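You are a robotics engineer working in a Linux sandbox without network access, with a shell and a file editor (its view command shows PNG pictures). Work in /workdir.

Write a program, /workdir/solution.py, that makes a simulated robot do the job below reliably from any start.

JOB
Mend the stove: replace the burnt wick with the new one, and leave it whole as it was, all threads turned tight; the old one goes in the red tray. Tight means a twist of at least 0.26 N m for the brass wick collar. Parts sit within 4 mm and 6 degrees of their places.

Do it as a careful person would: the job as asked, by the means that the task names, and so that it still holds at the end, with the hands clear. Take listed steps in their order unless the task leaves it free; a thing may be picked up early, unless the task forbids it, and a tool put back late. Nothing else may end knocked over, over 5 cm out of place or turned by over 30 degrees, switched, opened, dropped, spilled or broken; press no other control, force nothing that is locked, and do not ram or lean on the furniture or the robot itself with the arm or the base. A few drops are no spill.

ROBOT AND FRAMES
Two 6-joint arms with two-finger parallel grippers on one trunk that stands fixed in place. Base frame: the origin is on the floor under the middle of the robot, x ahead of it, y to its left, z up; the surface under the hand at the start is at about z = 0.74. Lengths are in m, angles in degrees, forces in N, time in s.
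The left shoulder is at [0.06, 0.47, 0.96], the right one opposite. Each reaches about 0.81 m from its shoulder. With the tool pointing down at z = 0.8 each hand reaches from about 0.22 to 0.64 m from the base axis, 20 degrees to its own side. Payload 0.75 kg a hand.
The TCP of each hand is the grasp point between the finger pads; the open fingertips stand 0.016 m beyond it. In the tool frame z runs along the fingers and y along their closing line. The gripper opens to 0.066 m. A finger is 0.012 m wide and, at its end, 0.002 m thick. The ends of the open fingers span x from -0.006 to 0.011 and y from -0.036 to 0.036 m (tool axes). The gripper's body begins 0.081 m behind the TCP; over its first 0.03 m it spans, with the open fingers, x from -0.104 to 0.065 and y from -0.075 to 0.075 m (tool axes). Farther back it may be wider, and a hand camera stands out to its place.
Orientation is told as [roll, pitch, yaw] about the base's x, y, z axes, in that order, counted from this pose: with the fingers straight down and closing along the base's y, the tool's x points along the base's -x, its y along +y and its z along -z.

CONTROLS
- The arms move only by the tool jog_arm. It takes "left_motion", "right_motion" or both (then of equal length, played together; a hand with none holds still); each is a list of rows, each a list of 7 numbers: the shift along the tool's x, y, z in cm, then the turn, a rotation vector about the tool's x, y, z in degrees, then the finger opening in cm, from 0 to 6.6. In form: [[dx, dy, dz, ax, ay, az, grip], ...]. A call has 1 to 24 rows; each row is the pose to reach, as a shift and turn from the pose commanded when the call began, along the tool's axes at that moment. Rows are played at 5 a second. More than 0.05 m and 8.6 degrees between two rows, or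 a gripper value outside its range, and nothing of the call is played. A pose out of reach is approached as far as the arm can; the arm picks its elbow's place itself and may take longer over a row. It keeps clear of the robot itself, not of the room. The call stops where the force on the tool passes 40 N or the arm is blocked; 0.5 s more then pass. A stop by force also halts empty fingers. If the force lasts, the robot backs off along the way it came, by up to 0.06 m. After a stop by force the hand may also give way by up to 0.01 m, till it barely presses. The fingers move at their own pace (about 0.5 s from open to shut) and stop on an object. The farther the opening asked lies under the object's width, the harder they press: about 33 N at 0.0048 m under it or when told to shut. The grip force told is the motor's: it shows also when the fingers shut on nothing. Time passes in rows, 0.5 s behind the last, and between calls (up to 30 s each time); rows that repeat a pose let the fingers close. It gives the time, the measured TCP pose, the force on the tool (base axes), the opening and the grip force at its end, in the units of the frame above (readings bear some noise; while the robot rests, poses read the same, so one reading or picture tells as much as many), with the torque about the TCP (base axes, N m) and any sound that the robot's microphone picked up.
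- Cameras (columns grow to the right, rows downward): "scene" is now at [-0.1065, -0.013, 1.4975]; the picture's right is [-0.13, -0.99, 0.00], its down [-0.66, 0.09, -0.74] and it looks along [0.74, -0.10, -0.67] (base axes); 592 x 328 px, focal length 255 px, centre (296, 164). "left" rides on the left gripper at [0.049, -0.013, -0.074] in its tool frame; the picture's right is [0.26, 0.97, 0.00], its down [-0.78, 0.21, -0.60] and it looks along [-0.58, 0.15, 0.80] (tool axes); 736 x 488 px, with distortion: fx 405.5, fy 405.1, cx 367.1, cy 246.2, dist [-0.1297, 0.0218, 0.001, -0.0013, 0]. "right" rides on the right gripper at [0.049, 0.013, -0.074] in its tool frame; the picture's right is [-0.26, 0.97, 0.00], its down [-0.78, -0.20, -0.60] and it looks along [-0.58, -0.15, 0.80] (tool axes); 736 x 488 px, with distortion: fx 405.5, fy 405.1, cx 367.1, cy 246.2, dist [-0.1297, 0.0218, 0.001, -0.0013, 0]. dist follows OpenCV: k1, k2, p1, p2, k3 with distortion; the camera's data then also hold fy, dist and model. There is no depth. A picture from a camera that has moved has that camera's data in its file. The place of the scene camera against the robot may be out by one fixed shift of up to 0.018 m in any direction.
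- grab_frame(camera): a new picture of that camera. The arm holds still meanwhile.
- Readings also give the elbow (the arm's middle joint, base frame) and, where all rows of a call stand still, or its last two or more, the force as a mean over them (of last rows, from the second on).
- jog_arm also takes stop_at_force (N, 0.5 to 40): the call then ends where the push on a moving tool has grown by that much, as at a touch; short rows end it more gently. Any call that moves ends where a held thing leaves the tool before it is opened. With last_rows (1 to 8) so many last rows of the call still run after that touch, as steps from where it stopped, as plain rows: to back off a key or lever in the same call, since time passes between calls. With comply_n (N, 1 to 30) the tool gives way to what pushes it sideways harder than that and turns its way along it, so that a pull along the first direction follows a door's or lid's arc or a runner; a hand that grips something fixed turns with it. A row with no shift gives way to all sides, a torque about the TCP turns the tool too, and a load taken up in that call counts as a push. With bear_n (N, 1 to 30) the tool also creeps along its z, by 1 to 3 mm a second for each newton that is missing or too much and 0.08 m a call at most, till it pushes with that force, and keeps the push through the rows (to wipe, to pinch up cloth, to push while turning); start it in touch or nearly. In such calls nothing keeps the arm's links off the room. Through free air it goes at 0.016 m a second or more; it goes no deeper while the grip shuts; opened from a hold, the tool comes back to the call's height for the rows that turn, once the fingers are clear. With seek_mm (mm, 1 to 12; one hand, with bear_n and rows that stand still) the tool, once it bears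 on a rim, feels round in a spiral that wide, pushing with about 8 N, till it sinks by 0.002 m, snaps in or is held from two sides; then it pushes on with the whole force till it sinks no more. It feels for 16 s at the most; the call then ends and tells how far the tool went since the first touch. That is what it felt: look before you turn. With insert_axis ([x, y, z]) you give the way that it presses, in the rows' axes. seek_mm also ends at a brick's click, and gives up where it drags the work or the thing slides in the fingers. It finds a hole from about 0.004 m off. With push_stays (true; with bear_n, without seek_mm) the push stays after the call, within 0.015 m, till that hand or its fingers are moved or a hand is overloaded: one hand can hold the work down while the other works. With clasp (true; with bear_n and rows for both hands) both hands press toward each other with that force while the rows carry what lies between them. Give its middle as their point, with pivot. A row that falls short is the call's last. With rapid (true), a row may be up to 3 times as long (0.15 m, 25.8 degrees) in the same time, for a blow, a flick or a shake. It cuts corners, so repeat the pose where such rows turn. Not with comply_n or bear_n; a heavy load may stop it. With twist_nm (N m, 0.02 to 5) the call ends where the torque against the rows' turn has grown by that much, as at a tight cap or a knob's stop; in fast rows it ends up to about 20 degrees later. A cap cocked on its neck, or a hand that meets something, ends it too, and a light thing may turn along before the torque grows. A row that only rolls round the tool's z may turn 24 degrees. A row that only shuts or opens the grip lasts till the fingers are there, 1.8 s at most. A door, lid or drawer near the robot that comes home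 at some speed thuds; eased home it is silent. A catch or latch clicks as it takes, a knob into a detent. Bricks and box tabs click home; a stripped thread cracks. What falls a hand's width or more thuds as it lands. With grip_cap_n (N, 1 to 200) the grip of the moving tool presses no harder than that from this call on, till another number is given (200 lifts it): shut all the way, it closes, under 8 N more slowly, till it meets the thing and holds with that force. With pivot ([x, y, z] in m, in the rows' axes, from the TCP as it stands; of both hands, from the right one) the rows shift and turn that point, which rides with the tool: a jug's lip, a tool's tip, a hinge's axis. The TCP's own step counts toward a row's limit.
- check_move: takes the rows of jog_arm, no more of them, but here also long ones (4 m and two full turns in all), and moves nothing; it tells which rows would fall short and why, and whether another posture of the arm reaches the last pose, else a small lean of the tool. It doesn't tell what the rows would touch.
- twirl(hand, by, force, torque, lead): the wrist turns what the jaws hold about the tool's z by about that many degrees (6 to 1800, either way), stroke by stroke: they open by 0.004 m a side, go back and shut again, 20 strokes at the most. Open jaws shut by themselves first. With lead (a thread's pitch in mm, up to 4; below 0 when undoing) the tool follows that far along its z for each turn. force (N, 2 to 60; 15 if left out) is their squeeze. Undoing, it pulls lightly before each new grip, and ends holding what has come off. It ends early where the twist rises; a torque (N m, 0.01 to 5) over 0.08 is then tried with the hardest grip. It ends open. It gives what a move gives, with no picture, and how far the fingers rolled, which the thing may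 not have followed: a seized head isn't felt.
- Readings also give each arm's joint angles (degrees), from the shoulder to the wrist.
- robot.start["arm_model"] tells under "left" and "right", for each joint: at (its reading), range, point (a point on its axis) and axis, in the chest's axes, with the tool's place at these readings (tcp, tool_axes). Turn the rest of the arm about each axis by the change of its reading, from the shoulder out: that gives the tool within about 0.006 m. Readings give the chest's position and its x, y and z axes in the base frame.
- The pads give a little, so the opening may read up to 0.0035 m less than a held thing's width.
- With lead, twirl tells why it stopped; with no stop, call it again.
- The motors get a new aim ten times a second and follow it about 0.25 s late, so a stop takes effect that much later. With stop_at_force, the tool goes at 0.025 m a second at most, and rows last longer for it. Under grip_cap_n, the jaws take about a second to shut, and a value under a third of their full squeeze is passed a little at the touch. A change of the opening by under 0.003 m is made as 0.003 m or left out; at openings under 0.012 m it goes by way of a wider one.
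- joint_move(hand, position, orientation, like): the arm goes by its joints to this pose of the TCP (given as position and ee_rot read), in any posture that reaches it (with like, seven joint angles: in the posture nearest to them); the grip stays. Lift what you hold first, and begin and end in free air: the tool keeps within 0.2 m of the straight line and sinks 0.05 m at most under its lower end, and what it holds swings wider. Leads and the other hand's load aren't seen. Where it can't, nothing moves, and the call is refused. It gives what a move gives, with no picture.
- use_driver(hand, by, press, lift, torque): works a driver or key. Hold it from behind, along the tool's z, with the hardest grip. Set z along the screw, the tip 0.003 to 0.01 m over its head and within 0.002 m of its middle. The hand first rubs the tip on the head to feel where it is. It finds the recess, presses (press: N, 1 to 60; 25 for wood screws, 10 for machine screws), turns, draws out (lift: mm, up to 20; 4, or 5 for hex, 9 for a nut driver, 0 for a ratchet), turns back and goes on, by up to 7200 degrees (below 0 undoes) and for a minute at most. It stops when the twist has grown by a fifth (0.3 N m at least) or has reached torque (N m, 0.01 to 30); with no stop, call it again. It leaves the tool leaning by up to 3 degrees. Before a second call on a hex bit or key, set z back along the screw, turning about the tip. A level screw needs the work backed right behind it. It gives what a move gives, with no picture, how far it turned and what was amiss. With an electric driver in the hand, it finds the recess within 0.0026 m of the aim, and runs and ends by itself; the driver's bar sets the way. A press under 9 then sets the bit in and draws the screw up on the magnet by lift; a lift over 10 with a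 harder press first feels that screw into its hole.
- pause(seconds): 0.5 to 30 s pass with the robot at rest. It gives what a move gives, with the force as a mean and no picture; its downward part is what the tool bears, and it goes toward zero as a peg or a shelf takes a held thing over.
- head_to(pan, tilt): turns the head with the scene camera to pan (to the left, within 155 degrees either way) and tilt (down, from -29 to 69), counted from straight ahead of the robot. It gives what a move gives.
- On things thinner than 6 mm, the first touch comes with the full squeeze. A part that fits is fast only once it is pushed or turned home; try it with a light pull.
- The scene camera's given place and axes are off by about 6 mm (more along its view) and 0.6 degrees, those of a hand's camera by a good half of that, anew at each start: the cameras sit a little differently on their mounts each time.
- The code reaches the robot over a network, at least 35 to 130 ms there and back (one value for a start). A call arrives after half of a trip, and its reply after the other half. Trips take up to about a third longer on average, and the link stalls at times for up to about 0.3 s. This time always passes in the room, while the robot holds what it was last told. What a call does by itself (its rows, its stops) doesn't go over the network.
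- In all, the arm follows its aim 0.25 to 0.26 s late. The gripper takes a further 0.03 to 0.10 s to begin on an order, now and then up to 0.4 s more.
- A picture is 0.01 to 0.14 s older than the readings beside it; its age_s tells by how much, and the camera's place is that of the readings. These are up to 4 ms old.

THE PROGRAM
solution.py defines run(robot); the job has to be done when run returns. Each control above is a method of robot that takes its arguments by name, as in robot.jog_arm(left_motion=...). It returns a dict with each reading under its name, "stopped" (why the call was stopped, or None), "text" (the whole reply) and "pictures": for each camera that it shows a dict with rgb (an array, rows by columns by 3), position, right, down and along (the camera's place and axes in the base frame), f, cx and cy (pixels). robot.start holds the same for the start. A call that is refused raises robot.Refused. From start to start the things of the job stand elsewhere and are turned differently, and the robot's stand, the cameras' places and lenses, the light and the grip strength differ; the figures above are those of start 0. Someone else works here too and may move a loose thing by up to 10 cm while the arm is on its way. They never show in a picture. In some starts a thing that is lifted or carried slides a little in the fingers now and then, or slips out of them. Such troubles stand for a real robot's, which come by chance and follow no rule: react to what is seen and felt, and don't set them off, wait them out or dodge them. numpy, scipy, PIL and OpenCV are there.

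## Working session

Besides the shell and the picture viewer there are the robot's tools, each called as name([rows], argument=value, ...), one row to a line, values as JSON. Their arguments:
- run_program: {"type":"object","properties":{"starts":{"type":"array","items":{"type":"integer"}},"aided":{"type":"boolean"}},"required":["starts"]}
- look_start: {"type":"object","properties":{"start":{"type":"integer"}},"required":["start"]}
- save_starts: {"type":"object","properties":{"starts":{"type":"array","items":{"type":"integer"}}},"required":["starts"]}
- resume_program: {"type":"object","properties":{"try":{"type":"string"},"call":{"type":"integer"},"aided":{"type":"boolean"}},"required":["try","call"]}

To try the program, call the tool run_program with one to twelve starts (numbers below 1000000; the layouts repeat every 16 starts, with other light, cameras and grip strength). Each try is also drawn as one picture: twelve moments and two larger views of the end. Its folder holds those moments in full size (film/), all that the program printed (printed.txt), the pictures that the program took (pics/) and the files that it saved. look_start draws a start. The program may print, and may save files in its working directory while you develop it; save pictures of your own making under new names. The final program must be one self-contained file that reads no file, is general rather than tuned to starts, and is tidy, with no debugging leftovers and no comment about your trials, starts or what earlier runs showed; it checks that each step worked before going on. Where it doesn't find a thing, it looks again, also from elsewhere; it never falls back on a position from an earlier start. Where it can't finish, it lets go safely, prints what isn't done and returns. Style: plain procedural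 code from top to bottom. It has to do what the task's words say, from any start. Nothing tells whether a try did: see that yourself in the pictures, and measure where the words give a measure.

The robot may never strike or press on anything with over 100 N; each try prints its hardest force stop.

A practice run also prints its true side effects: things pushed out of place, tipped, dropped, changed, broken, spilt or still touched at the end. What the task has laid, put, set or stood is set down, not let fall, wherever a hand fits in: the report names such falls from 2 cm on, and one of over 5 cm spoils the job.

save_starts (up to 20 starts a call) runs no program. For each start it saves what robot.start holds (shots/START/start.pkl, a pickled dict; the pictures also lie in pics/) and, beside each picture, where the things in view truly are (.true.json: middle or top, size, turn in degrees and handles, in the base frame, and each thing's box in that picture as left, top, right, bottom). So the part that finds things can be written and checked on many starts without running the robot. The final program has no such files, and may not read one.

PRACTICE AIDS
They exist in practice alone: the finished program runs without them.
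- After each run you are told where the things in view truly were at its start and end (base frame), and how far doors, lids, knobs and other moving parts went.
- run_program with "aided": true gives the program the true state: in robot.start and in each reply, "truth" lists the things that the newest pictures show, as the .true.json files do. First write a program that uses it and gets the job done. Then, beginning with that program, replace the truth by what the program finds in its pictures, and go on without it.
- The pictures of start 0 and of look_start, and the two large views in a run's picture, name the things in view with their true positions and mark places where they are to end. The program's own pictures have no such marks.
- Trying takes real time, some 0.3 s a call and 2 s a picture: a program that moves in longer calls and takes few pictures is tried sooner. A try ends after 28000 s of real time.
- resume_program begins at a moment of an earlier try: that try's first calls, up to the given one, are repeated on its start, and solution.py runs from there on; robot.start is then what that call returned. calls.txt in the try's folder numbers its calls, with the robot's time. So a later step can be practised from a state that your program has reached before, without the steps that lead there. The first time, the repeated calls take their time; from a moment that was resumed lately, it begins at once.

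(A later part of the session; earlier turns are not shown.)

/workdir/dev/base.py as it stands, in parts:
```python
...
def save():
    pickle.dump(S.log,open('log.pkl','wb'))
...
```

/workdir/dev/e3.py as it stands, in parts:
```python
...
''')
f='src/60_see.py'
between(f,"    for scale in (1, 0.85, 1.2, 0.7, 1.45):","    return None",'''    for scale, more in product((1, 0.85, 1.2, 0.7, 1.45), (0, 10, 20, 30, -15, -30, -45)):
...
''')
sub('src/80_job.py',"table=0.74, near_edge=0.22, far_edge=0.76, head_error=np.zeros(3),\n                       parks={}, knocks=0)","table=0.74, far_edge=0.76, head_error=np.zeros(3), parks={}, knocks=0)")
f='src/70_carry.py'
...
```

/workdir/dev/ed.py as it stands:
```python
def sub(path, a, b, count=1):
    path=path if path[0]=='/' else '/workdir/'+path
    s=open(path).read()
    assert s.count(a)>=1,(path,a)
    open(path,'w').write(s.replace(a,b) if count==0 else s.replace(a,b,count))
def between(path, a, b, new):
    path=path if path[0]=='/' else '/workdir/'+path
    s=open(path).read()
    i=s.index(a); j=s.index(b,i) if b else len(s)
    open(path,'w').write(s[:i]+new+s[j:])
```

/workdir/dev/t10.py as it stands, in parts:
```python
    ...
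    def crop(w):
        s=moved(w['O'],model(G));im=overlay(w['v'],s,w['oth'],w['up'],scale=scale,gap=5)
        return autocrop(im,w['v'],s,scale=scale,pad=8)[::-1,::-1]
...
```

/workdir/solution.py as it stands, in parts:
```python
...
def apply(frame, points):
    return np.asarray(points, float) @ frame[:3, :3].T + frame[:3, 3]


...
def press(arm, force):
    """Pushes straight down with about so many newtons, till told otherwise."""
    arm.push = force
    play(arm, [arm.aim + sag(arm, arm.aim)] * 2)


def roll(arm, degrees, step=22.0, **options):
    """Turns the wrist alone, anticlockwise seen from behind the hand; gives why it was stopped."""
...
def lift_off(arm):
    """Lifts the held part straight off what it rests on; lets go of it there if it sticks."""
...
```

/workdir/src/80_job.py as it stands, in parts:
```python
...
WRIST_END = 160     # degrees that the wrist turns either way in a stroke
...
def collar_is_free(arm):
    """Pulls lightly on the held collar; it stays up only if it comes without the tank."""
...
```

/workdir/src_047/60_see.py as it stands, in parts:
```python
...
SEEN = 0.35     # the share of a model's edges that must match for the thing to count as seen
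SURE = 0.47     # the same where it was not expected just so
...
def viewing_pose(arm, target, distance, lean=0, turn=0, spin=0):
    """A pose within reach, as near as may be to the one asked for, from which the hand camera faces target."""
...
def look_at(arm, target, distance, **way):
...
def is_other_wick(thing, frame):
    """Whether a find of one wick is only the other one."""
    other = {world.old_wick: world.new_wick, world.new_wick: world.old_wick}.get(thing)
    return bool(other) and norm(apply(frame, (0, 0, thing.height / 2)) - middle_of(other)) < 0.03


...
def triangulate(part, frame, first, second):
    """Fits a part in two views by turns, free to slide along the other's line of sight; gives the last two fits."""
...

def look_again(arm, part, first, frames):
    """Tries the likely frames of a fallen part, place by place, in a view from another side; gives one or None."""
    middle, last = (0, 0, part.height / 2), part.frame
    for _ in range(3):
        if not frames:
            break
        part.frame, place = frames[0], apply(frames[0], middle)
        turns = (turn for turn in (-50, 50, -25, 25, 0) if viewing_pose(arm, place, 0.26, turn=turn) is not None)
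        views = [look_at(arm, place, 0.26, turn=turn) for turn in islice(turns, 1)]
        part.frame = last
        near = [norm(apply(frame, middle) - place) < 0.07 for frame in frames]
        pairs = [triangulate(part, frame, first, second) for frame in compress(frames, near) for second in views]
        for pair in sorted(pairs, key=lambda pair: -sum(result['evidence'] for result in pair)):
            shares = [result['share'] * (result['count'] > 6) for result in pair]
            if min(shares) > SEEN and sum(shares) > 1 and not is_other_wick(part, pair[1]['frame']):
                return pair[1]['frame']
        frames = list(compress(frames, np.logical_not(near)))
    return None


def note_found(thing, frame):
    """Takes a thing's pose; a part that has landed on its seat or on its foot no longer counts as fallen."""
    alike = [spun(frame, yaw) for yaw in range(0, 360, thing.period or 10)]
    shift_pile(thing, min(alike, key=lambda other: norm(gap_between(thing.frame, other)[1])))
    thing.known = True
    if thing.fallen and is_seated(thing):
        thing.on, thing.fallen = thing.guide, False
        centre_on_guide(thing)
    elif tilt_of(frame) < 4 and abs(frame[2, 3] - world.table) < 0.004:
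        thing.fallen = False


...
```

```bash
cd /workdir && cat dev/ed.py && cat src/70_carry.py
```

```text
def sub(path, a, b, count=1):
    path=path if path[0]=='/' else '/workdir/'+path
    s=open(path).read()
    assert s.count(a)>=1,(path,a)
    open(path,'w').write(s.replace(a,b) if count==0 else s.replace(a,b,count))
def between(path, a, b, new):
    path=path if path[0]=='/' else '/workdir/'+path
    s=open(path).read()
    i=s.index(a); j=s.index(b,i) if b else len(s)
    open(path,'w').write(s[:i]+new+s[j:])
# ---------------------------------------------------------------- carrying

PRESS = 0.004       # how far the command goes on beyond a touch


def confirm(view, part):
    """Measures a part and what it rests on; what is not there is noted as lost."""
    base_seen = part.on is None or observe_standing(view, root(part)) is not False
    room = 0.008 if part.on is None else 0.005 if part.on is world.tray else 0.0015
    turns = (3, 3, 4) if part.fallen else (1.8, 1.8, 3 if part.period else 0)
    if not observe(view, part, (room, room, 0.004 if part.fallen else 0.002), turns, least=FAINT):
        if not base_seen:
            lose(root(part), fallen=False)
        lose(part, fallen=part.fallen or part.on is not None)
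        raise Trouble(f'the {part.name} is not where it should be')


def check_base(view, base):
    """Looks past the held part at where it is to go."""
    bottom = root(base)
    if not still_standing(view, bottom, 0.008 if base is world.tray else 0.003):
        lose(bottom, fallen=False)
        for result in search(view, base, base.frame[:3, 3], 0.12)[:1] if base is world.tray else []:
            note_found(base, result['frame'])
        raise Trouble(f'the {bottom.name} is not where it was')


def measure_turn(arm, top):
    """Finds from a distance, where handles and knobs show, how a thing and the tank under it are turned."""
    view = look_at(arm, middle_of(top), 0.27, lean=15)
    for thing in (top, top.on) if top.on else (top,):
        others = surroundings([thing])
        frame = best_yaw(view, thing.solids, thing.frame, thing.period, others)
        result = locate(view, thing.solids, frame, freedoms(frame, 0.002, (0.7, 0.7, 3)), others)
        if result['share'] < SEEN:
            lose(root(thing), fallen=False)
            raise Trouble(f'the {thing.name} is not where it was')
        thing.frame = spun(thing.frame, turn_between(thing.frame, result['frame']))


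def take(arm, part, hold):
    """Shuts the fingers on the part that lies between them."""
    set_fingers(arm, 0, 200 if hold.wall else part.squeeze)
    if abs(arm.gap - hold.width) > 0.0015 + hold.slack * hold.width:
        set_fingers(arm, hold.opening)
        move(arm, backed(tool_at(arm, arm.aim), STANDOFF))
        raise Trouble(f'the fingers did not close on the {part.name} as they should')
    arm.held, arm.hold, arm.grip = part, hold, inv(part.frame) @ tool(arm)


def line_up(arm, goal):
    """Settles the hand at goal in free air; where it stays off, its command is tied to the readings anew."""
    for _ in range(3):
        move(arm, goal)
        settle(arm, 0.002)
        if norm(gap_between(tool(arm), goal)[0]) < 0.006:
            return
        rebase(arm)
    raise Trouble(f'the {arm.name} hand cannot be lined up')


def come_in(arm, goal):
    """Lines the open hand up with goal, and moves it in along its fingers."""
    line_up(arm, backed(goal, STANDOFF - 0.01))
    stopped = move(arm, goal)
    if not stopped:
        settle(arm, 0.0012, gains=[0.8])
    if stopped or (inv(goal) @ tool(arm))[2, 3] < -0.006:
        move(arm, backed(goal, STANDOFF))
        raise Trouble(f'the {arm.name} hand met something on its way in')
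    settle(arm, 0.0012, gains=(0.5, 0.35, 0.25, 0.25, 0.25))


def draw_clear(arm, part):
    """Draws a fallen part away from anything tall that it lies against, so that it cannot hook on when lifted."""
    around, middle = obstacles(part), middle_of(part)
    _, _, radius, bottom = extent(part, part.frame)
    tall = around[(norm((around - middle)[:, :2], axis=1) < radius) & (around[:, 2] > middle[2] + 0.02)]
    if bottom < world.table + 0.005 and len(tall):
        frame = pose(0.035 * toward(bearing(middle - tall.mean(0)))) @ arm.origin
        if all(hover(arm, frame, arm.grip, height) is not None for height in (0.008, headroom(part, frame))):
            move(arm, hover(arm, frame, arm.grip, 0.008), step=0.005)
            arm.origin = frame


def lift_off(arm):
    """Lifts the held part straight off what it rests on; lets go of it there if it sticks."""
    part, base = arm.held, arm.held.on
    arm.origin = tool_at(arm, arm.aim) @ inv(arm.grip)
    part.on = None
    if part.fallen:
        draw_clear(arm, part)
    stops = [hover(arm, arm.origin, arm.grip, share * headroom(part, arm.origin)) for share in (0.55, 1)]
    for step in (0.007, 0.003):
        if stops[-1] is not None and not move(arm, *stops, step=step):
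            if stops[-1][2, 3] - tool(arm)[2, 3] > 0.02:
                break
            return settle(arm, 0.004)
    move(arm, arm.origin @ arm.grip)
    let_go(arm)
    part.on = base
    back_out(arm)
    raise Trouble(f'the {part.name} does not come up')


def push_clear(arm, part):
    """Pushes a fallen part toward the open table, if the shut fingers can get behind it."""
    plan = plan_push(arm, part)
    if plan is not None:
        start, end = plan
        calibrate(arm)
        go_to_rest(other_arm(arm))
        arm.opening = 0
        travel(arm, backed(start, STANDOFF))
        lose(part, fallen=True)
        come_in(arm, start)
        way = unit((end - start)[:3, 3])
        move(arm, end, pose(-0.01 * way) @ end, step=0.003)
        part.frame = pose(PUSH * way) @ part.frame
        back_out(arm)


def grasp(part, base):
    """Goes to a part that is to go to base, measures it from close by and takes hold of it; gives the arm."""
    pick = choose_pick(part, base)
    if pick is None:
        part.misses.clear()
        if part.fallen:
            push_clear(nearest_arm(part), part)
        for thing in (root(part), root(base)):
            lose(thing, thing.fallen)
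        raise Trouble(f'the {part.name} cannot be taken from where it seems to be to its place')
    arm, hold, grip = pick
    calibrate(arm)
    if hold is part.foot:
        calibrate(other_arm(arm))
    go_to_rest(other_arm(arm))
    arm.opening = hold.opening
    part.misses.append(part.frame @ grip)
    travel(arm, backed(part.frame @ grip, STANDOFF))
    confirm(look(arm), part)
    come_in(arm, part.frame @ grip)
    take(arm, part, hold)
    return arm


def wiggle(arm, centre, radius):
    """Circles the pressing hand, so that a part that has caught on a rim finds its way in."""
    circle = [pose(radius * min(1, k / 4) * toward(45 * k)) @ centre for k in range(1, 14)]
    move(arm, *circle, centre)


def lower(arm, goal, entry):
    """Lowers the held part to goal, minding the fit that begins `entry` above it; tells whether it may be let go."""
    target = goal @ arm.grip
    move(arm, raised(target, entry + 0.006))
    settle(arm, 0.0008 if entry else 0.002)
    for level in [entry - 0.009] * (entry > 0.015) + [0]:
        for count, radius in enumerate((0.004, 0.006, 0.008, None)):
            move(arm, raised(target, level - PRESS), step=0.004)
            height = tool(arm)[2, 3] - target[2, 3]
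            if height < level + (0.003 if entry else 0.018) or (count and height < entry - 0.004):
                break
            if radius is None or not entry:
                return False
            wiggle(arm, raised(target, height - PRESS), radius)
    if entry:
        move(arm, raised(target, height))
    return True


def let_go(arm):
    """Takes the push off the held part and opens the fingers."""
    arm.held = None
    arm.trim, arm.aim = np.zeros(6), arm.angles.copy()
    press(arm, 0)
    set_fingers(arm, arm.hold.opening)


def back_out(arm):
    """Draws the open hand back along its fingers, and inward where its reach ends."""
    for inward in (0, 0.005, 0.012):
        goal = backed(pose(-inward * toward(heading_to(arm, tool(arm)[:3, 3]))) @ tool(arm), STANDOFF)
        if reachable(arm, goal):
            break
    move(arm, goal)


def set_down(arm, base, goal):
    """Carries the held part to goal on base (None: the table), sets it there and looks at how it sits."""
    part, fitted = arm.held, base is arm.held.guide
    for distance in (0.06, 0) if base is world.tray else (0,):
        above = hover(arm, goal, arm.grip, headroom(part, goal))
        travel(arm, backed(above, distance) if distance and reachable(arm, backed(above, distance)) else above)
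        view = look(arm)
        observe_held(view, arm)
        if base:
            offset = inv(base.frame) @ goal
            check_base(view, base)
            goal = base.frame @ offset
    if not lower(arm, goal, part.entry * fitted):
        move(arm, above)
        if base:
            put_aside(arm)
        raise Trouble(f'the {part.name} did not go down into its place')
    let_go(arm)
    part.frame, part.on, part.fallen = goal, base, tilt_of(goal) > 4
    back_out(arm)
    before = world.tank.frame
    confirm(look(arm), part)
    if fitted and part.top.out:
        # The wide parts hide the tank and have some play, which must not add up from one to the next.
        drift = (world.tank.frame - before)[:3, 3]
        shift_pile(world.tank, pose(-unit(drift) * min(norm(drift), 0.001)) @ world.tank.frame)
    if part.period > 90 and not part.fallen:
        measure_turn(arm, part)


def set_on_first(arm, stops):
    """Sets the held part on the first of these things or patches of table that its grip allows."""
    for stop in stops:
        goal = placement(arm, arm.held, stop, arm.grip, 0.002 if stop.solids else SPARE)
        if goal is not None:
            set_down(arm, stop if stop.solids else None, goal)
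            return True
    return False


def put_aside(arm):
    """Stands or lays the held part on the nearest free patch of table, or else puts it back where it was."""
    part = arm.held
    spots = islice(free_spots(part.radius, [arm], middle_of(part)[:2]), 12)
    if arm.hold is not part.top or not set_on_first(arm, spots):
        lying = plan_shift(part, [(arm, arm.hold, arm.grip)])[1]
        set_down(arm, None, arm.origin if lying is None else lying)


def hand_over(giver):
    """Turns a part over: it is held out by its foot, and the other hand takes it by its top."""
    part, taker = giver.held, other_arm(giver)
    plan = plan_hand_over(giver, part, giver.grip)
    if plan is None:
        return put_aside(giver)
    frame, grip = plan
    travel(giver, frame @ giver.grip)
    settle(giver, 0.003)
    taker.opening = part.top.opening
    try:
        travel(taker, backed(part.frame @ grip, 2.5 * STANDOFF))
        for distance, room in ((2.5 * STANDOFF, 0.007), (STANDOFF, 0.003)):
            move(taker, backed(part.frame @ grip, distance))
            if not observe_held(look(taker), giver, room):
                raise Trouble(f'the {part.name} does not show in the {giver.name} hand')
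        come_in(taker, part.frame @ grip)
        take(taker, part, part.top)
    except Trouble:
        go_to_rest(taker)
        raise
    let_go(giver)
    back_out(giver)
    go_to_rest(giver)
    taker.origin = giver.origin


def carry_on(part, base):
    """Does the next thing that it takes to get a part onto base."""
    arm = holder(part)
    if arm and part.on:
        let_go(arm)
        back_out(arm)
    elif arm and not root(base).known:
        put_aside(arm)
    elif arm and arm.hold is part.foot:
        hand_over(arm)
    elif arm:
        if arm.hold in part.lying or not set_on_first(arm, chain([base], stopovers(part, base))):
            put_aside(arm)
    elif not world.tank.known:
        find(world.tank)
    elif not root(part).known:
        find(root(part))
    elif not root(base).known:
        find(root(base))
    elif part is world.collar and is_seated(part):
        unscrew_collar(world.worker)
    else:
        lift_off(grasp(part, base))
        part.misses.clear()


def in_place(part, base):
    """Whether the part sits as it should on base, or stands on the table if there is none."""
    if holder(part) or not root(part).known:
        return False
    if base is None:
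        return part.on is None and not part.fallen
    if base is part.guide:
        return part.on is base and is_seated(part)
    x, y, z = apply(inv(base.frame), middle_of(part))
    return base.known and max(abs(x), abs(y)) < 0.04 and z < base.floor + part.height / 2 + 0.006


def try_to_bring(part, base, steps):
    """Works at getting a part onto base (None: the table) from wherever it is; tells whether it got there."""
    failures = 0
    for _ in range(steps):
        if in_place(part, base):
            break
        try:
            if failures >= 3 and holder(part) and not part.on:
                failures = 0
                put_aside(holder(part))
            else:
                carry_on(part, base or choose_park(part))
        except Trouble as trouble:
            print(f'Trying again: {trouble}.')
            failures += 1
    if not in_place(part, base):
        return False
    world.parks.pop(part, None)
    if base is part.guide:
        centre_on_guide(part)
    return True


def bring(part, base=None):
    if not try_to_bring(part, base, 30):
        raise GiveUp(f'the {part.name} could not be brought to its place')


def fit_over(part, under):
    """Fits a part over another; where it does not go in, or has shifted the other, that one is seen to first."""
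    for _ in range(4):
        if try_to_bring(part, part.guide, 9) and not is_missing(look(world.worker), under):
            return
        bring(part)
        lose(under, fallen=True)
        bring(under, under.guide)
    raise GiveUp(f'the {part.name} could not be fitted')


def off_axis(things, lean):
    """How far the last of these fitted things stands off the first one's axis; notes how each of them is turned."""
    view, places = look_at(world.worker, middle_of(world.chimney), 0.29, lean=lean), []
    for thing in things:
        frame, others = raised(flat_on_table(thing), thing.seat), surroundings([thing])
        if thing.period:
            frame = spun(frame, turn_between(frame, best_yaw(view, thing.solids, frame, thing.period, others)))
        free = freedoms(frame, (0.003, 0.003, 0), (0, 0, 3 if thing.period else 0))
        result = locate(view, thing.solids, frame, free, others)
        if result['share'] < FAINT:
            lose(world.tank, fallen=False)
            raise Trouble(f'the {thing.name} is not where it was')
        thing.frame = spun(thing.frame, turn_between(thing.frame, result['frame']))
        places.append(result['frame'][:2, 3])
    return np.r_[places[-1] - places[0], 0]


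def nudge(part, shift):
    """Shifts and squares a fitted part without lifting it; it takes along those below, once their play is used up."""
    arm = grasp(part, part.guide)
    move(arm, pose(shift) @ spun(part.frame, -stray_turn(part)) @ arm.grip)
    settle(arm, 0.0008)
    let_go(arm)
    centre_on_guide(part)
    part.misses.clear()
    back_out(arm)
    confirm(look(arm), part)


def true_up(part):
    """Sees to it that the play of the fits under the topmost part has not added up."""
    for count in range(5):
        try:
            off = off_axis((world.tank, world.chimney, part.guide), 20) + off_axis((part.guide, part), -5)
            if norm(off) < 0.0026 + 0.0002 * count and is_seated(part):
                return
            nudge(part, -off)
        except Trouble as trouble:
            print(f'Trying again: {trouble}.')
        bring(part, part.guide)
    raise GiveUp(f'the {part.name} could not be centred over the tank')
```

```bash
cd /workdir && ls tries 2>/dev/null | tail -5; ls; cat dev/x10.py; cat dev/mk.sh
```

```text
dev
old
pics
runs
shots
solution.py
src
src_023
src_025
src_026
src_031
src_036
src_043
src_047
start0
hook('plan_push',lambda r,c,arm,part:r and f"from {fmt(r[0])} to {fmt(r[1])} part {(middle_of(part)*1000).round()} axis {part.frame[:3,2].round(2)}",False)
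FORCE=Record(left=0)
_cp=choose_pick
def choose_pick(part,base):
    if part.fallen and FORCE.left:
        FORCE.left-=1;P('FORCED no pick; natural:',_cp(part,base) is not None);return None
    return _cp(part,base)
def lay(part,where,dist,toward_deg,tilts):
    arm=holder(part)
    if not arm: arm=grasp(part,choose_park(part));lift_off(arm)
    for dd,rise,db,tilt,yaw in product((0,0.02,0.04),(0.008,0.02,0.035),(0,-30,30,-60,60,-100,100,180),tilts,range(0,360,30)):
        at=world.tank.frame[:3,3]+(dist+dd)*toward(where)+(0,0,rise+part.solids[0]['points'][:,0].max()*0)
        frame=pose(at,tilt*toward(toward_deg+db+90))@pose(turn=(0,0,yaw))
        frame=raised(frame,world.table+rise-apply(frame,part.points)[:,2].min())
        g=frame@arm.grip
        if cdist(apply(frame,part.points),obstacles(part)).min()>0.008 and reachable(arm,raised(g,0.06)) and has_room(arm,part,new_hold(0,0,part.top.opening,margin=-4),g,0.003): break
    else: P('no lay');return
    P('LAY',fmt(frame),dd,rise,db,tilt)
    travel(arm,raised(g,0.06));move(arm,g);let_go(arm);back_out(arm);part.frame=frame;lose(part,True);FORCE.left=1
def mend_stove(to_do):
    w=world;get_ready();k=START-210
    for part in (w.rest,w.plate,w.chimney): bring(part)
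    if k in(6,7):
        lay(w.cone,(170,-120)[k-6],0.17,(100,-60)[k-6],(70,60,50));bring(w.cone);return
    bring(w.cone)
    if k<6:
        lay(w.spreader,(112,170,-110,140,-150,80)[k],(0.125,0.13,0.115,0.125,0.125,0.12)[k],(-160,80,170,40,-60,180)[k],(35,25))
        bring(w.spreader,w.tank);return
    bring(w.spreader)
    unscrew_collar(w.worker)
    if k in(8,9,10):
        bring(w.collar,w.tank);P('FORCED second unscrewing');unscrew_collar(w.worker)
    if k in(8,9):
        lay(w.collar,(-120,170)[k-8],0.135,(170,80)[k-8],(80,70,60));bring(w.collar);return
    bring(w.collar)
    lay(w.old_wick,(-120,170)[k-10],0.13,(170,80)[k-10],(80,70,60));bring(w.old_wick,w.tray)
#!/bin/bash
cd /workdir; cat src/*.py dev/dbg2.py "$@" > solution.py
```

```bash
cd /workdir && grep -n "^THREAD" src/*.py && python - <<'E'
import sys; sys.path.insert(0,'dev')
from ed import *
sub('src/80_job.py',"""            press(arm, 0)
        roll(arm, WRIST_END - arm.side * arm.aim[5], step=15)""","""            press(arm, 0)
        elif stroke == 0 and collar_is_free(arm):
            return lift_off(arm)
        roll(arm, WRIST_END - arm.side * arm.aim[5], step=15)""")
between('src/60_see.py','def look_again(','def note_found(','''def check_from_side(arm, part, first, frames):
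    """Which of these frames of a fallen part, all at one place, shows in a view from another side too; or None."""
    place, last = apply(frames[0], (0, 0, part.height / 2)), part.frame
    part.frame = frames[0]
    turns = [turn for turn in (-50, 50, -25, 25, 0) if viewing_pose(arm, place, 0.26, turn=turn) is not None]
    for turn in turns[:2]:
        part.frame = frames[0]
        second = look_at(arm, place, 0.26, turn=turn)
        part.frame = last
        pairs = [triangulate(part, frame, first, second) for frame in frames]
        for pair in sorted(pairs, key=lambda pair: -sum(result['evidence'] for result in pair)):
            shares = [result['share'] * (result['count'] > 6) for result in pair]
            if min(shares) > SEEN and sum(shares) > 1 and not is_other_wick(part, pair[1]['frame']):
                return pair[1]['frame']
        if max(pair[0]['share'] for pair in pairs) < SURE + 0.1:
            break
    part.frame = last
    return None


def look_again(arm, part, first, frames):
    """Tries the likely frames of a fallen part, place by place; gives one or None."""
    middle = (0, 0, part.height / 2)
    for _ in range(3):
        near = [norm(apply(frame, middle) - apply(frames[0], middle)) < 0.07 for frame in frames]
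        found = check_from_side(arm, part, first, list(compress(frames, near))) if frames else None
        if found is not None:
            return found
        frames = list(compress(frames, np.logical_not(near)))
    return None


''')
E
cat src/*.py > solution.py && python dev/lint.py solution.py; awk 'length>120' solution.py; wc -l solution.py; python -c "
import ast;ast.parse(open('solution.py').read())"; grep -n "def collar_is_free" -A14 solution.py | head -20
```

```text
src/65_plan.py:5:THREAD = 0.006      # how high the collar sits before its thread takes
unused top ['run']
attrs never read set()
2256 solution.py
2096:def collar_is_free(arm):
2097-    """Pulls lightly on the held collar; it stays up only if it comes without the tank."""
2098-    start, collar, tank = tool(arm), world.collar, world.tank
2099-    move(arm, raised(start, 0.018), step=0.004)
2100-    collar.on, standing = None, tank.frame
2101-    observe(look(arm), tank, (0.002, 0.002, 0.004), (0.5, 0.5, 0))
2102-    free = tool(arm)[2, 3] - start[2, 3] - max(tank.frame[2, 3] - standing[2, 3], 0) > 0.0065
2103-    shift_pile(tank, standing)
2104-    collar.on = tank
2105-    if not free:
2106-        move(arm, start, step=0.004)
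2107-    return free
2108-
2109-
2110-def unscrew_collar(arm):
```

```bash
cd /workdir && cp solution.py dev/final_051.py && rm -rf src_051 && cp -r src src_051
```

```text
(no output)
```

run_program(starts=[106,107,108,109,110,111,112,113,114,115,116,117])

```text
start 106: the program ran to its end; ended at 922 s after 454 calls; force stops 0; side effects: none; picture: runs/051_start106/film.png
truly, at the start (base frame, m): new wick middle [0.398, -0.048, 0.763], turned 166.0 degrees; flame spreader middle [0.55, 0.25, 0.86], turned -90.0 degrees; burner cone middle [0.55, 0.25, 0.844], turned -90.0 degrees; stove chimney middle [0.55, 0.25, 0.85], turned -90.0 degrees; stove top plate middle [0.55, 0.25, 0.902], turned -90.0 degrees; iron pan rest middle [0.55, 0.25, 0.913], turned -90.0 degrees; stove scrap top [0.527, -0.009, 0.744], turned -120.0 degrees; red tray middle [0.527, -0.009, 0.755], turned -120.0 degrees
truly, at the end (base frame, m): flame spreader middle [0.55, 0.25, 0.86], turned -90.0 degrees; burner cone middle [0.551, 0.249, 0.844], turned -88.0 degrees; stove chimney middle [0.551, 0.25, 0.85], turned -92.0 degrees; stove top plate middle [0.55, 0.25, 0.902], turned -91.0 degrees; iron pan rest middle [0.549, 0.251, 0.913], turned -89.0 degrees; burnt wick middle [0.528, -0.011, 0.767], turned -115.0 degrees; stove scrap top [0.527, -0.009, 0.744], turned -120.0 degrees; paraffin stove tank middle [0.538, 0.251, 0.799], turned -91.0 degrees
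Trying again: the chimney is not where it was.
The stove is mended.

start 107: the program ran to its end; ended at 987 s after 468 calls; force stops 0; side effects: none; picture: runs/051_start107/film.png
truly, at the start (base frame, m): new wick middle [0.413, -0.036, 0.763], turned -50.0 degrees; flame spreader middle [0.55, 0.2, 0.86], turned -90.0 degrees; burner cone middle [0.55, 0.2, 0.844], turned -90.0 degrees; stove chimney middle [0.55, 0.2, 0.85], turned -90.0 degrees; stove top plate middle [0.55, 0.2, 0.902], turned -90.0 degrees; iron pan rest middle [0.55, 0.2, 0.913], turned -90.0 degrees; stove scrap top [0.583, -0.153, 0.744], turned -79.0 degrees; red tray middle [0.583, -0.153, 0.755], turned -79.0 degrees; paraffin stove tank middle [0.539, 0.201, 0.799], turned -90.0 degrees
truly, at the end (base frame, m): flame spreader middle [0.55, 0.199, 0.86], turned -91.0 degrees; burner cone middle [0.551, 0.199, 0.844], turned -89.0 degrees; stove chimney middle [0.55, 0.199, 0.85], turned -92.0 degrees; stove top plate middle [0.551, 0.2, 0.902], turned -93.0 degrees; iron pan rest middle [0.551, 0.199, 0.913], turned -90.0 degrees; burnt wick middle [0.585, -0.152, 0.767], turned -152.0 degrees; stove scrap top [0.584, -0.152, 0.744], turned -79.0 degrees; paraffin stove tank middle [0.538, 0.2, 0.799], turned -91.0 degrees
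Trying again: the chimney slipped out of the fingers.
The stove is mended.

start 108: the program ran to its end; ended at 1050 s after 487 calls; force stops 0; side effects: none; picture: runs/051_start108/film.png
truly, at the start (base frame, m): new wick middle [0.529, -0.108, 0.763], turned -30.0 degrees; flame spreader middle [0.55, 0.15, 0.86], turned -90.0 degrees; burner cone middle [0.55, 0.15, 0.844], turned -90.0 degrees; stove chimney middle [0.55, 0.15, 0.85], turned -90.0 degrees; stove top plate middle [0.55, 0.15, 0.902], turned -90.0 degrees; iron pan rest middle [0.55, 0.15, 0.913], turned -90.0 degrees; stove scrap top [0.373, -0.14, 0.744], turned 45.0 degrees; red tray middle [0.373, -0.14, 0.755], turned 45.0 degrees; paraffin stove tank middle [0.539, 0.151, 0.799], turned -90.0 degrees
truly, at the end (base frame, m): flame spreader middle [0.548, 0.152, 0.86], turned -91.0 degrees; burner cone middle [0.549, 0.153, 0.844], turned -90.0 degrees; stove chimney middle [0.549, 0.153, 0.85], turned -92.0 degrees; stove top plate middle [0.549, 0.154, 0.902], turned -89.0 degrees; iron pan rest middle [0.549, 0.153, 0.913], turned -90.0 degrees; burnt wick middle [0.369, -0.137, 0.767], turned -122.0 degrees; stove scrap top [0.374, -0.143, 0.744], turned 45.0 degrees
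Trying again: the new wick is not where it should be.
Trying again: the chimney slipped out of the fingers.
The stove is mended.

start 109: the program ran to its end; ended at 872 s after 413 calls; force stops 0; side effects: none; picture: runs/051_start109/film.png
truly, at the start (base frame, m): new wick middle [0.582, 0.095, 0.763], turned 59.0 degrees; flame spreader middle [0.55, 0.25, 0.86], turned -90.0 degrees; burner cone middle [0.55, 0.25, 0.844], turned -90.0 degrees; stove chimney middle [0.55, 0.25, 0.85], turned -90.0 degrees; stove top plate middle [0.55, 0.25, 0.902], turned -90.0 degrees; iron pan rest middle [0.55, 0.25, 0.913], turned -90.0 degrees; stove scrap top [0.377, 0.055, 0.744], turned -91.0 degrees; red tray middle [0.377, 0.055, 0.755], turned -91.0 degrees; paraffin stove tank middle [0.539, 0.251, 0.799], turned -90.0 degrees
truly, at the end (base frame, m): flame spreader middle [0.551, 0.25, 0.86], turned -92.0 degrees; burner cone middle [0.551, 0.25, 0.844], turned -90.0 degrees; stove chimney middle [0.55, 0.25, 0.85], turned -90.0 degrees; stove top plate middle [0.549, 0.25, 0.902], turned -92.0 degrees; iron pan rest middle [0.549, 0.251, 0.913], turned -91.0 degrees; burnt wick middle [0.376, 0.049, 0.767], turned -117.0 degrees; stove scrap top [0.379, 0.054, 0.744], turned -91.0 degrees; paraffin stove tank middle [0.538, 0.251, 0.799], turned -92.0 degrees
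The stove is mended.

start 110: the program ran to its end; ended at 1010 s after 476 calls; force stops 0; side effects: none; picture: runs/051_start110/film.png
truly, at the start (base frame, m): new wick middle [0.506, 0.081, 0.763], turned -32.0 degrees; stove chimney middle [0.55, 0.3, 0.85], turned -90.0 degrees; stove top plate middle [0.55, 0.3, 0.902], turned -90.0 degrees; iron pan rest middle [0.55, 0.3, 0.913], turned -90.0 degrees; stove scrap top [0.351, 0.054, 0.744], turned -48.0 degrees; red tray middle [0.351, 0.054, 0.755], turned -48.0 degrees; paraffin stove tank middle [0.538, 0.301, 0.799], turned -90.0 degrees
truly, at the end (base frame, m): flame spreader middle [0.551, 0.3, 0.86], turned -93.0 degrees; burner cone middle [0.551, 0.3, 0.844], turned -90.0 degrees; stove chimney middle [0.552, 0.301, 0.85], turned -91.0 degrees; stove top plate middle [0.551, 0.302, 0.902], turned -92.0 degrees; iron pan rest middle [0.551, 0.3, 0.913], turned -93.0 degrees; burnt wick middle [0.352, 0.052, 0.767], turned -127.0 degrees; stove scrap top [0.352, 0.053, 0.744], turned -48.0 degrees; paraffin stove tank middle [0.54, 0.302, 0.799], turned -93.0 degrees
Trying again: the burner cone slipped out of the fingers.
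The stove is mended.

start 111: the program ran to its end; ended at 1047 s after 494 calls; force stops 0; side effects: none; picture: runs/051_start111/film.png
truly, at the start (base frame, m): new wick middle [0.612, 0.061, 0.763], turned -50.0 degrees; flame spreader middle [0.6, 0.25, 0.86], turned -90.0 degrees; burner cone middle [0.6, 0.25, 0.844], turned -90.0 degrees; stove chimney middle [0.6, 0.25, 0.85], turned -90.0 degrees; stove top plate middle [0.6, 0.25, 0.902], turned -90.0 degrees; iron pan rest middle [0.6, 0.25, 0.913], turned -90.0 degrees; stove scrap top [0.388, 0.103, 0.744], turned 79.0 degrees; red tray middle [0.388, 0.103, 0.755], turned 79.0 degrees; paraffin stove tank middle [0.588, 0.251, 0.799], turned -90.0 degrees
truly, at the end (base frame, m): flame spreader middle [0.596, 0.247, 0.86], turned -95.0 degrees; burner cone middle [0.597, 0.248, 0.844], turned -97.0 degrees; stove chimney middle [0.596, 0.248, 0.85], turned -96.0 degrees; stove top plate middle [0.596, 0.249, 0.902], turned 107.0 degrees; iron pan rest middle [0.597, 0.248, 0.913], turned -96.0 degrees; burnt wick middle [0.384, 0.101, 0.767], turned -110.0 degrees; stove scrap top [0.387, 0.103, 0.744], turned 79.0 degrees; paraffin stove tank middle [0.584, 0.251, 0.799], turned -97.0 degrees
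Trying again: the top plate slipped out of the fingers.
Trying again: the top plate does not show in the left hand.
The stove is mended.

start 112: the program ran to its end; ended at 994 s after 481 calls; force stops 0; side effects: none; picture: runs/051_start112/film.png
truly, at the start (base frame, m): new wick middle [0.382, 0.047, 0.763], turned -6.0 degrees; flame spreader middle [0.55, 0.15, 0.86], turned -90.0 degrees; burner cone middle [0.55, 0.15, 0.844], turned -90.0 degrees; stove chimney middle [0.55, 0.15, 0.85], turned -90.0 degrees; stove top plate middle [0.55, 0.15, 0.902], turned -90.0 degrees; iron pan rest middle [0.55, 0.15, 0.913], turned -90.0 degrees; stove scrap top [0.544, -0.225, 0.744], turned -123.0 degrees; paraffin stove tank middle [0.539, 0.151, 0.799], turned -90.0 degrees; red tray middle [0.544, -0.225, 0.755], turned -123.0 degrees
truly, at the end (base frame, m): flame spreader middle [0.55, 0.151, 0.86], turned -90.0 degrees; burner cone middle [0.55, 0.151, 0.844], turned -90.0 degrees; stove chimney middle [0.549, 0.151, 0.85], turned -88.0 degrees; stove top plate middle [0.549, 0.153, 0.902], turned -88.0 degrees; iron pan rest middle [0.55, 0.152, 0.913], turned -86.0 degrees; burnt wick middle [0.544, -0.226, 0.767], turned -165.0 degrees; stove scrap top [0.545, -0.225, 0.744], turned -123.0 degrees; red tray middle [0.545, -0.225, 0.755], turned -123.0 degrees
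The stove is mended.

start 113: the program ran to its end; ended at 1119 s after 505 calls; force stops 0; side effects: none; picture: runs/051_start113/film.png
truly, at the start (base frame, m): new wick middle [0.537, 0.062, 0.763], turned 105.0 degrees; flame spreader middle [0.55, 0.25, 0.86], turned -90.0 degrees; burner cone middle [0.55, 0.25, 0.844], turned -90.0 degrees; stove chimney middle [0.55, 0.25, 0.85], turned -90.0 degrees; stove top plate middle [0.55, 0.25, 0.902], turned -90.0 degrees; iron pan rest middle [0.55, 0.25, 0.913], turned -90.0 degrees; stove scrap top [0.359, -0.046, 0.744], turned -51.0 degrees; red tray middle [0.359, -0.046, 0.755], turned -51.0 degrees; paraffin stove tank middle [0.538, 0.251, 0.799], turned -90.0 degrees
truly, at the end (base frame, m): flame spreader middle [0.549, 0.25, 0.86], turned -39.0 degrees; burner cone middle [0.549, 0.251, 0.844], turned -32.0 degrees; stove chimney middle [0.549, 0.251, 0.85], turned -90.0 degrees; stove top plate middle [0.549, 0.251, 0.902], turned -91.0 degrees; iron pan rest middle [0.549, 0.25, 0.913], turned -90.0 degrees; burnt wick middle [0.359, -0.05, 0.767], turned -128.0 degrees; stove scrap top [0.359, -0.046, 0.744], turned -51.0 degrees; paraffin stove tank middle [0.538, 0.251, 0.799], turned -90.0 degrees
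Trying again: the burner cone slipped out of the fingers.
Trying again: the flame spreader is not where it should be.
The stove is mended.

start 114: the program ran to its end; ended at 1157 s after 535 calls; force stops 0; side effects: none; picture: runs/051_start114/film.png
truly, at the start (base frame, m): new wick middle [0.328, 0.069, 0.763], turned 120.0 degrees; flame spreader middle [0.55, 0.25, 0.86], turned -90.0 degrees; burner cone middle [0.55, 0.25, 0.844], turned -90.0 degrees; stove chimney middle [0.55, 0.25, 0.85], turned -90.0 degrees; stove top plate middle [0.55, 0.25, 0.902], turned -90.0 degrees; iron pan rest middle [0.55, 0.25, 0.913], turned -90.0 degrees; stove scrap top [0.533, 0.032, 0.744], turned 96.0 degrees; red tray middle [0.533, 0.032, 0.755], turned 96.0 degrees; paraffin stove tank middle [0.539, 0.251, 0.799], turned -90.0 degrees
truly, at the end (base frame, m): flame spreader middle [0.55, 0.249, 0.86], turned 126.0 degrees; burner cone middle [0.55, 0.249, 0.844], turned -90.0 degrees; stove chimney middle [0.551, 0.249, 0.85], turned -92.0 degrees; stove top plate middle [0.55, 0.249, 0.902], turned -94.0 degrees; iron pan rest middle [0.552, 0.249, 0.913], turned -92.0 degrees; burnt wick middle [0.535, 0.03, 0.767], turned -107.0 degrees; stove scrap top [0.533, 0.032, 0.744], turned 96.0 degrees; paraffin stove tank middle [0.539, 0.251, 0.799], turned -91.0 degrees
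Trying again: the wick collar slipped out of the fingers.
Trying again: the wick collar slipped out of the fingers.
Trying again: the flame spreader is not where it should be.
Trying again: the chimney slipped out of the fingers.
The stove is mended.

start 115: the program ran to its end; ended at 877 s after 427 calls; force stops 0; side effects: none; picture: runs/051_start115/film.png
truly, at the start (base frame, m): new wick middle [0.313, 0.023, 0.763], turned 125.0 degrees; flame spreader middle [0.55, 0.2, 0.86], turned -90.0 degrees; burner cone middle [0.55, 0.2, 0.844], turned -90.0 degrees; stove chimney middle [0.55, 0.2, 0.85], turned -90.0 degrees; stove top plate middle [0.55, 0.2, 0.902], turned -90.0 degrees; iron pan rest middle [0.55, 0.2, 0.913], turned -90.0 degrees; stove scrap top [0.536, -0.007, 0.744], turned -55.0 degrees; red tray middle [0.536, -0.007, 0.755], turned -55.0 degrees; paraffin stove tank middle [0.539, 0.201, 0.799], turned -90.0 degrees
truly, at the end (base frame, m): flame spreader middle [0.542, 0.194, 0.86], turned -97.0 degrees; burner cone middle [0.543, 0.194, 0.844], turned -96.0 degrees; stove chimney middle [0.542, 0.193, 0.85], turned -101.0 degrees; stove top plate middle [0.542, 0.194, 0.902], turned -100.0 degrees; iron pan rest middle [0.543, 0.194, 0.913], turned -98.0 degrees; burnt wick middle [0.538, -0.01, 0.767], turned -105.0 degrees; stove scrap top [0.537, -0.008, 0.744], turned -55.0 degrees; paraffin stove tank middle [0.531, 0.197, 0.799], turned -98.0 degrees
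The stove is mended.

start 116: the program ran to its end; ended at 991 s after 464 calls; force stops 0; side effects: none; picture: runs/051_start116/film.png
truly, at the start (base frame, m): new wick middle [0.459, 0.044, 0.763], turned -76.0 degrees; flame spreader middle [0.55, 0.3, 0.86], turned -90.0 degrees; burner cone middle [0.55, 0.3, 0.844], turned -90.0 degrees; stove chimney middle [0.55, 0.3, 0.85], turned -90.0 degrees; stove top plate middle [0.55, 0.3, 0.902], turned -90.0 degrees; iron pan rest middle [0.55, 0.3, 0.913], turned -90.0 degrees; stove scrap top [0.604, -0.051, 0.744], turned -88.0 degrees; paraffin stove tank middle [0.538, 0.301, 0.799], turned -90.0 degrees; red tray middle [0.604, -0.051, 0.755], turned -88.0 degrees
truly, at the end (base frame, m): flame spreader middle [0.551, 0.301, 0.86], turned -85.0 degrees; burner cone middle [0.551, 0.302, 0.844], turned -93.0 degrees; stove chimney middle [0.551, 0.3, 0.85], turned -92.0 degrees; stove top plate middle [0.55, 0.3, 0.902], turned -91.0 degrees; iron pan rest middle [0.549, 0.302, 0.913], turned -92.0 degrees; burnt wick middle [0.599, -0.055, 0.767], turned -153.0 degrees; stove scrap top [0.605, -0.05, 0.744], turned -88.0 degrees; paraffin stove tank middle [0.539, 0.302, 0.799], turned -92.0 degrees
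The stove is mended.

start 117: the program ran to its end; ended at 857 s after 414 calls; force stops 0; side effects: none; picture: runs/051_start117/film.png
truly, at the start (base frame, m): new wick middle [0.387, 0.224, 0.763], turned 14.0 degrees; flame spreader middle [0.55, 0.3, 0.86], turned -90.0 degrees; burner cone middle [0.55, 0.3, 0.844], turned -90.0 degrees; stove chimney middle [0.55, 0.3, 0.85], turned -90.0 degrees; stove top plate middle [0.55, 0.3, 0.902], turned -90.0 degrees; iron pan rest middle [0.55, 0.3, 0.913], turned -90.0 degrees; stove scrap top [0.547, 0.028, 0.744], turned 112.0 degrees; red tray middle [0.547, 0.028, 0.755], turned 112.0 degrees; paraffin stove tank middle [0.539, 0.301, 0.799], turned -90.0 degrees
truly, at the end (base frame, m): flame spreader middle [0.547, 0.298, 0.86], turned -94.0 degrees; burner cone middle [0.549, 0.298, 0.844], turned -96.0 degrees; stove chimney middle [0.549, 0.298, 0.85], turned -93.0 degrees; stove top plate middle [0.549, 0.299, 0.902], turned -93.0 degrees; iron pan rest middle [0.549, 0.3, 0.913], turned -93.0 degrees; burnt wick middle [0.544, 0.024, 0.767], turned -112.0 degrees; stove scrap top [0.547, 0.028, 0.744], turned 112.0 degrees; paraffin stove tank middle [0.536, 0.3, 0.799], turned -94.0 degrees
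The stove is mended.
```

```bash
cd /workdir && ls runs/051_start111 runs/051_start111/film && tail -5 runs/051_start111/printed.txt && tail -3 runs/051_start111/calls.txt && cat dev/t32.py | head -40
```

```text
runs/051_start111:
calls.txt
film
film.png
pics
printed.txt
solution.py

runs/051_start111/film:
00_0s.png
01_49s.png
02_90s.png
03_115s.png
04_169s.png
05_240s.png
06_341s.png
07_471s.png
08_655s.png
09_769s.png
10_901s.png
11_1047s.png
Trying again: the top plate slipped out of the fingers.
Trying again: the top plate does not show in the left hand.
The stove is mended.
492 1042.0 s jog_arm
493 1042.1 s grab_frame
494 1046.7 s jog_arm
exec(open('/workdir/dev/lib.py').read())
for run in sys.argv[1:]:
    fs=sorted(glob.glob(f'/workdir/runs/{run}/v/*.pkl'));T={}
    for f in fs[-12:]:
        for k,x in pickle.load(open(f,'rb'))['truth'].items():
            if 'centre' in x and 'goal' not in k: T[k]=x
    g=lambda n: next((x for k,x in T.items() if n in k),None)
    tank=g('tank');a=np.radians(tank['yaw']+90);ax=np.array(tank['centre'][:2])+np.array([np.cos(a)*0.0118+np.sin(a)*0.001,np.sin(a)*0.0118-np.cos(a)*0.001])
    print(run,'tank',(ax*1000).round(1),tank['yaw'],' '.join(f"{n}:{((np.array(g(n)['centre'][:2])-ax)*1000).round(0)}{'' if n not in('chimney','pan rest') else round((g(n)['yaw']-tank['yaw']+45)%90-45)}" for n in('new wick','spreader','cone','chimney','top plate','pan rest') if g(n)))
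```

View /workdir/runs/051_start111/film.png

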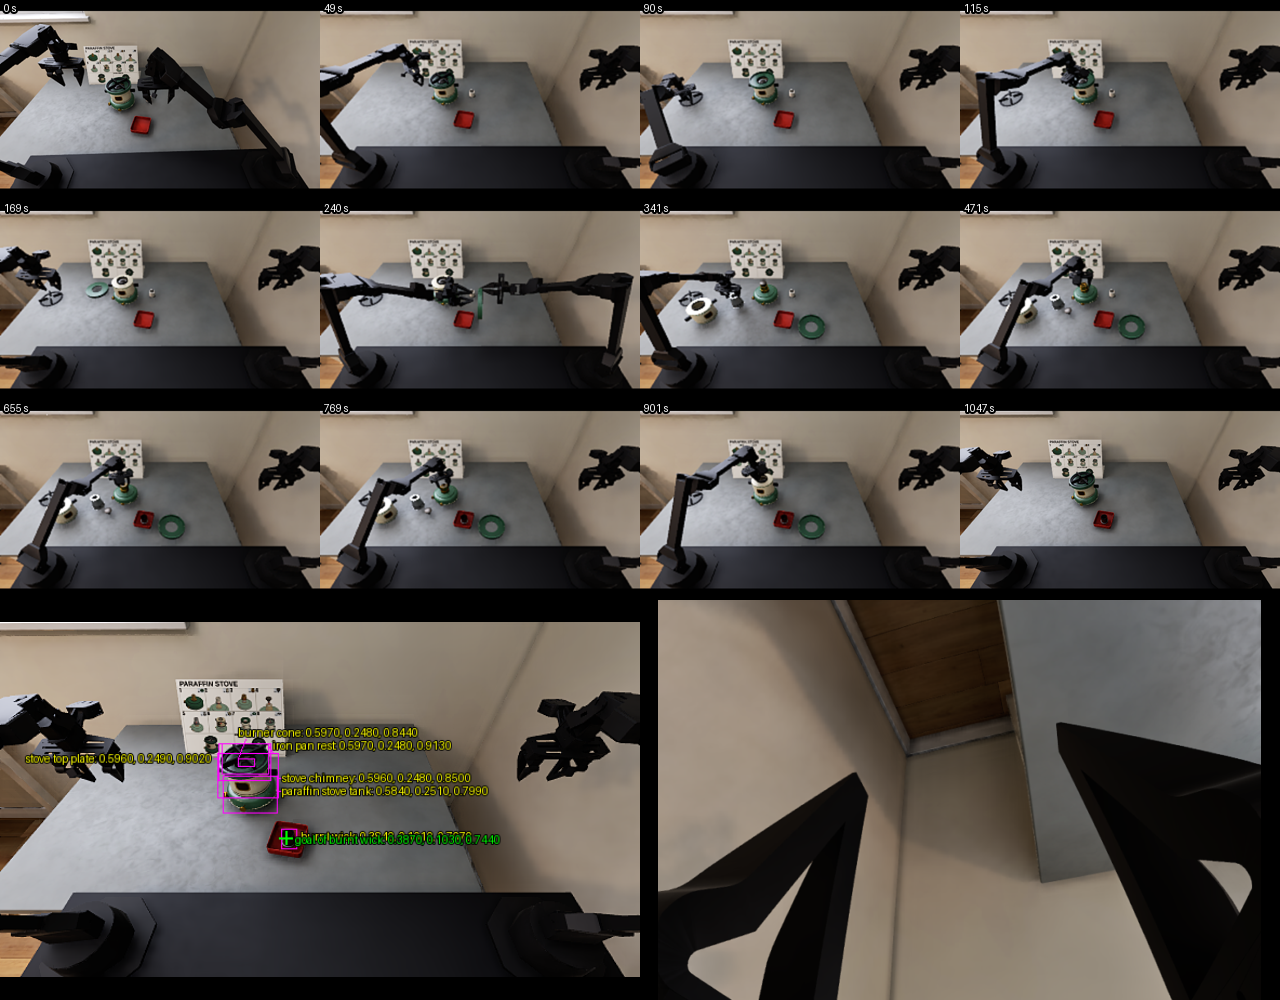

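```bash
cd /workdir && cat > dev/ends.py <<'E'
import sys,glob
from PIL import Image, ImageDraw
run=sys.argv[1]
ds=sorted(glob.glob(f'/workdir/runs/{run}_start*'),key=lambda d:int(d.split('start')[-1]))
W,H=480,360
sheet=Image.new('RGB',(4*W,3*H))
for k,d in enumerate(ds):
    f=sorted(glob.glob(d+'/film/*.png'))[-1]
    im=Image.open(f).convert('RGB');w,h=im.size
    c=im.crop((int(w*0.2),int(h*0.08),int(w*0.72),int(h*0.08+w*0.39))).resize((W,H),Image.LANCZOS)
    ImageDraw.Draw(c).text((4,4),d.split('/')[-1],fill=(255,255,0))
    sheet.paste(c,((k%4)*W,(k//4)*H))
sheet.save(f'/workdir/pics/ends_{run}.png')
E
python dev/ends.py 051 && python - <<'E'
import numpy as np
T={106:((538,251,-91),[(550,250),(551,249),(551,250),(550,250),(549,251)],(-92,-89)),
107:((538,200,-91),[(550,199),(551,199),(550,199),(551,200),(551,199)],(-92,-90)),
109:((538,251,-92),[(551,250),(551,250),(550,250),(549,250),(549,251)],(-90,-91)),
110:((540,302,-93),[(551,300),(551,300),(552,301),(551,302),(551,300)],(-91,-93)),
111:((584,251,-97),[(596,247),(597,248),(596,248),(596,249),(597,248)],(-96,-96)),
113:((538,251,-90),[(549,250),(549,251),(549,251),(549,251),(549,250)],(-90,-90)),
114:((539,251,-91),[(550,249),(550,249),(551,249),(550,249),(552,249)],(-92,-92)),
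115:((531,197,-98),[(542,194),(543,194),(542,193),(542,194),(543,194)],(-101,-98)),
116:((539,302,-92),[(551,301),(551,302),(551,300),(550,300),(549,302)],(-92,-92)),
117:((536,300,-94),[(547,298),(549,298),(549,298),(549,299),(549,300)],(-93,-93))}
for s,((x,y,t),ps,ys) in T.items():
    a=np.radians(t+90);ax=np.array([x+np.cos(a)*11.8+np.sin(a),y+np.sin(a)*11.8-np.cos(a)])
    print(s,np.linalg.norm(np.array(ps)-ax,axis=1).round(1),np.array(ys)-t)
E
```

```text
106 [0.3 1.5 1.2 0.3 1.4] [-1  2]
107 [0.3 1.2 0.3 1.7 1.2] [-1  1]
109 [1.3 1.3 0.5 0.9 1.6] [2 1]
110 [0.8 0.8 0.7 1.8 0.8] [2 0]
111 [1.6 1.5 0.7 0.6 1.5] [1 1]
113 [0.8 1.3 1.3 1.3 0.8] [0 0]
114 [1.1 1.1 0.8 1.1 1.5] [-1 -1]
115 [0.7 0.6 1.5 0.7 0.6] [-3  0]
116 [0.5 1.4 0.6 1.  2.3] [0 0]
117 [0.7 1.3 1.3 1.5 2.2] [1 1]
```

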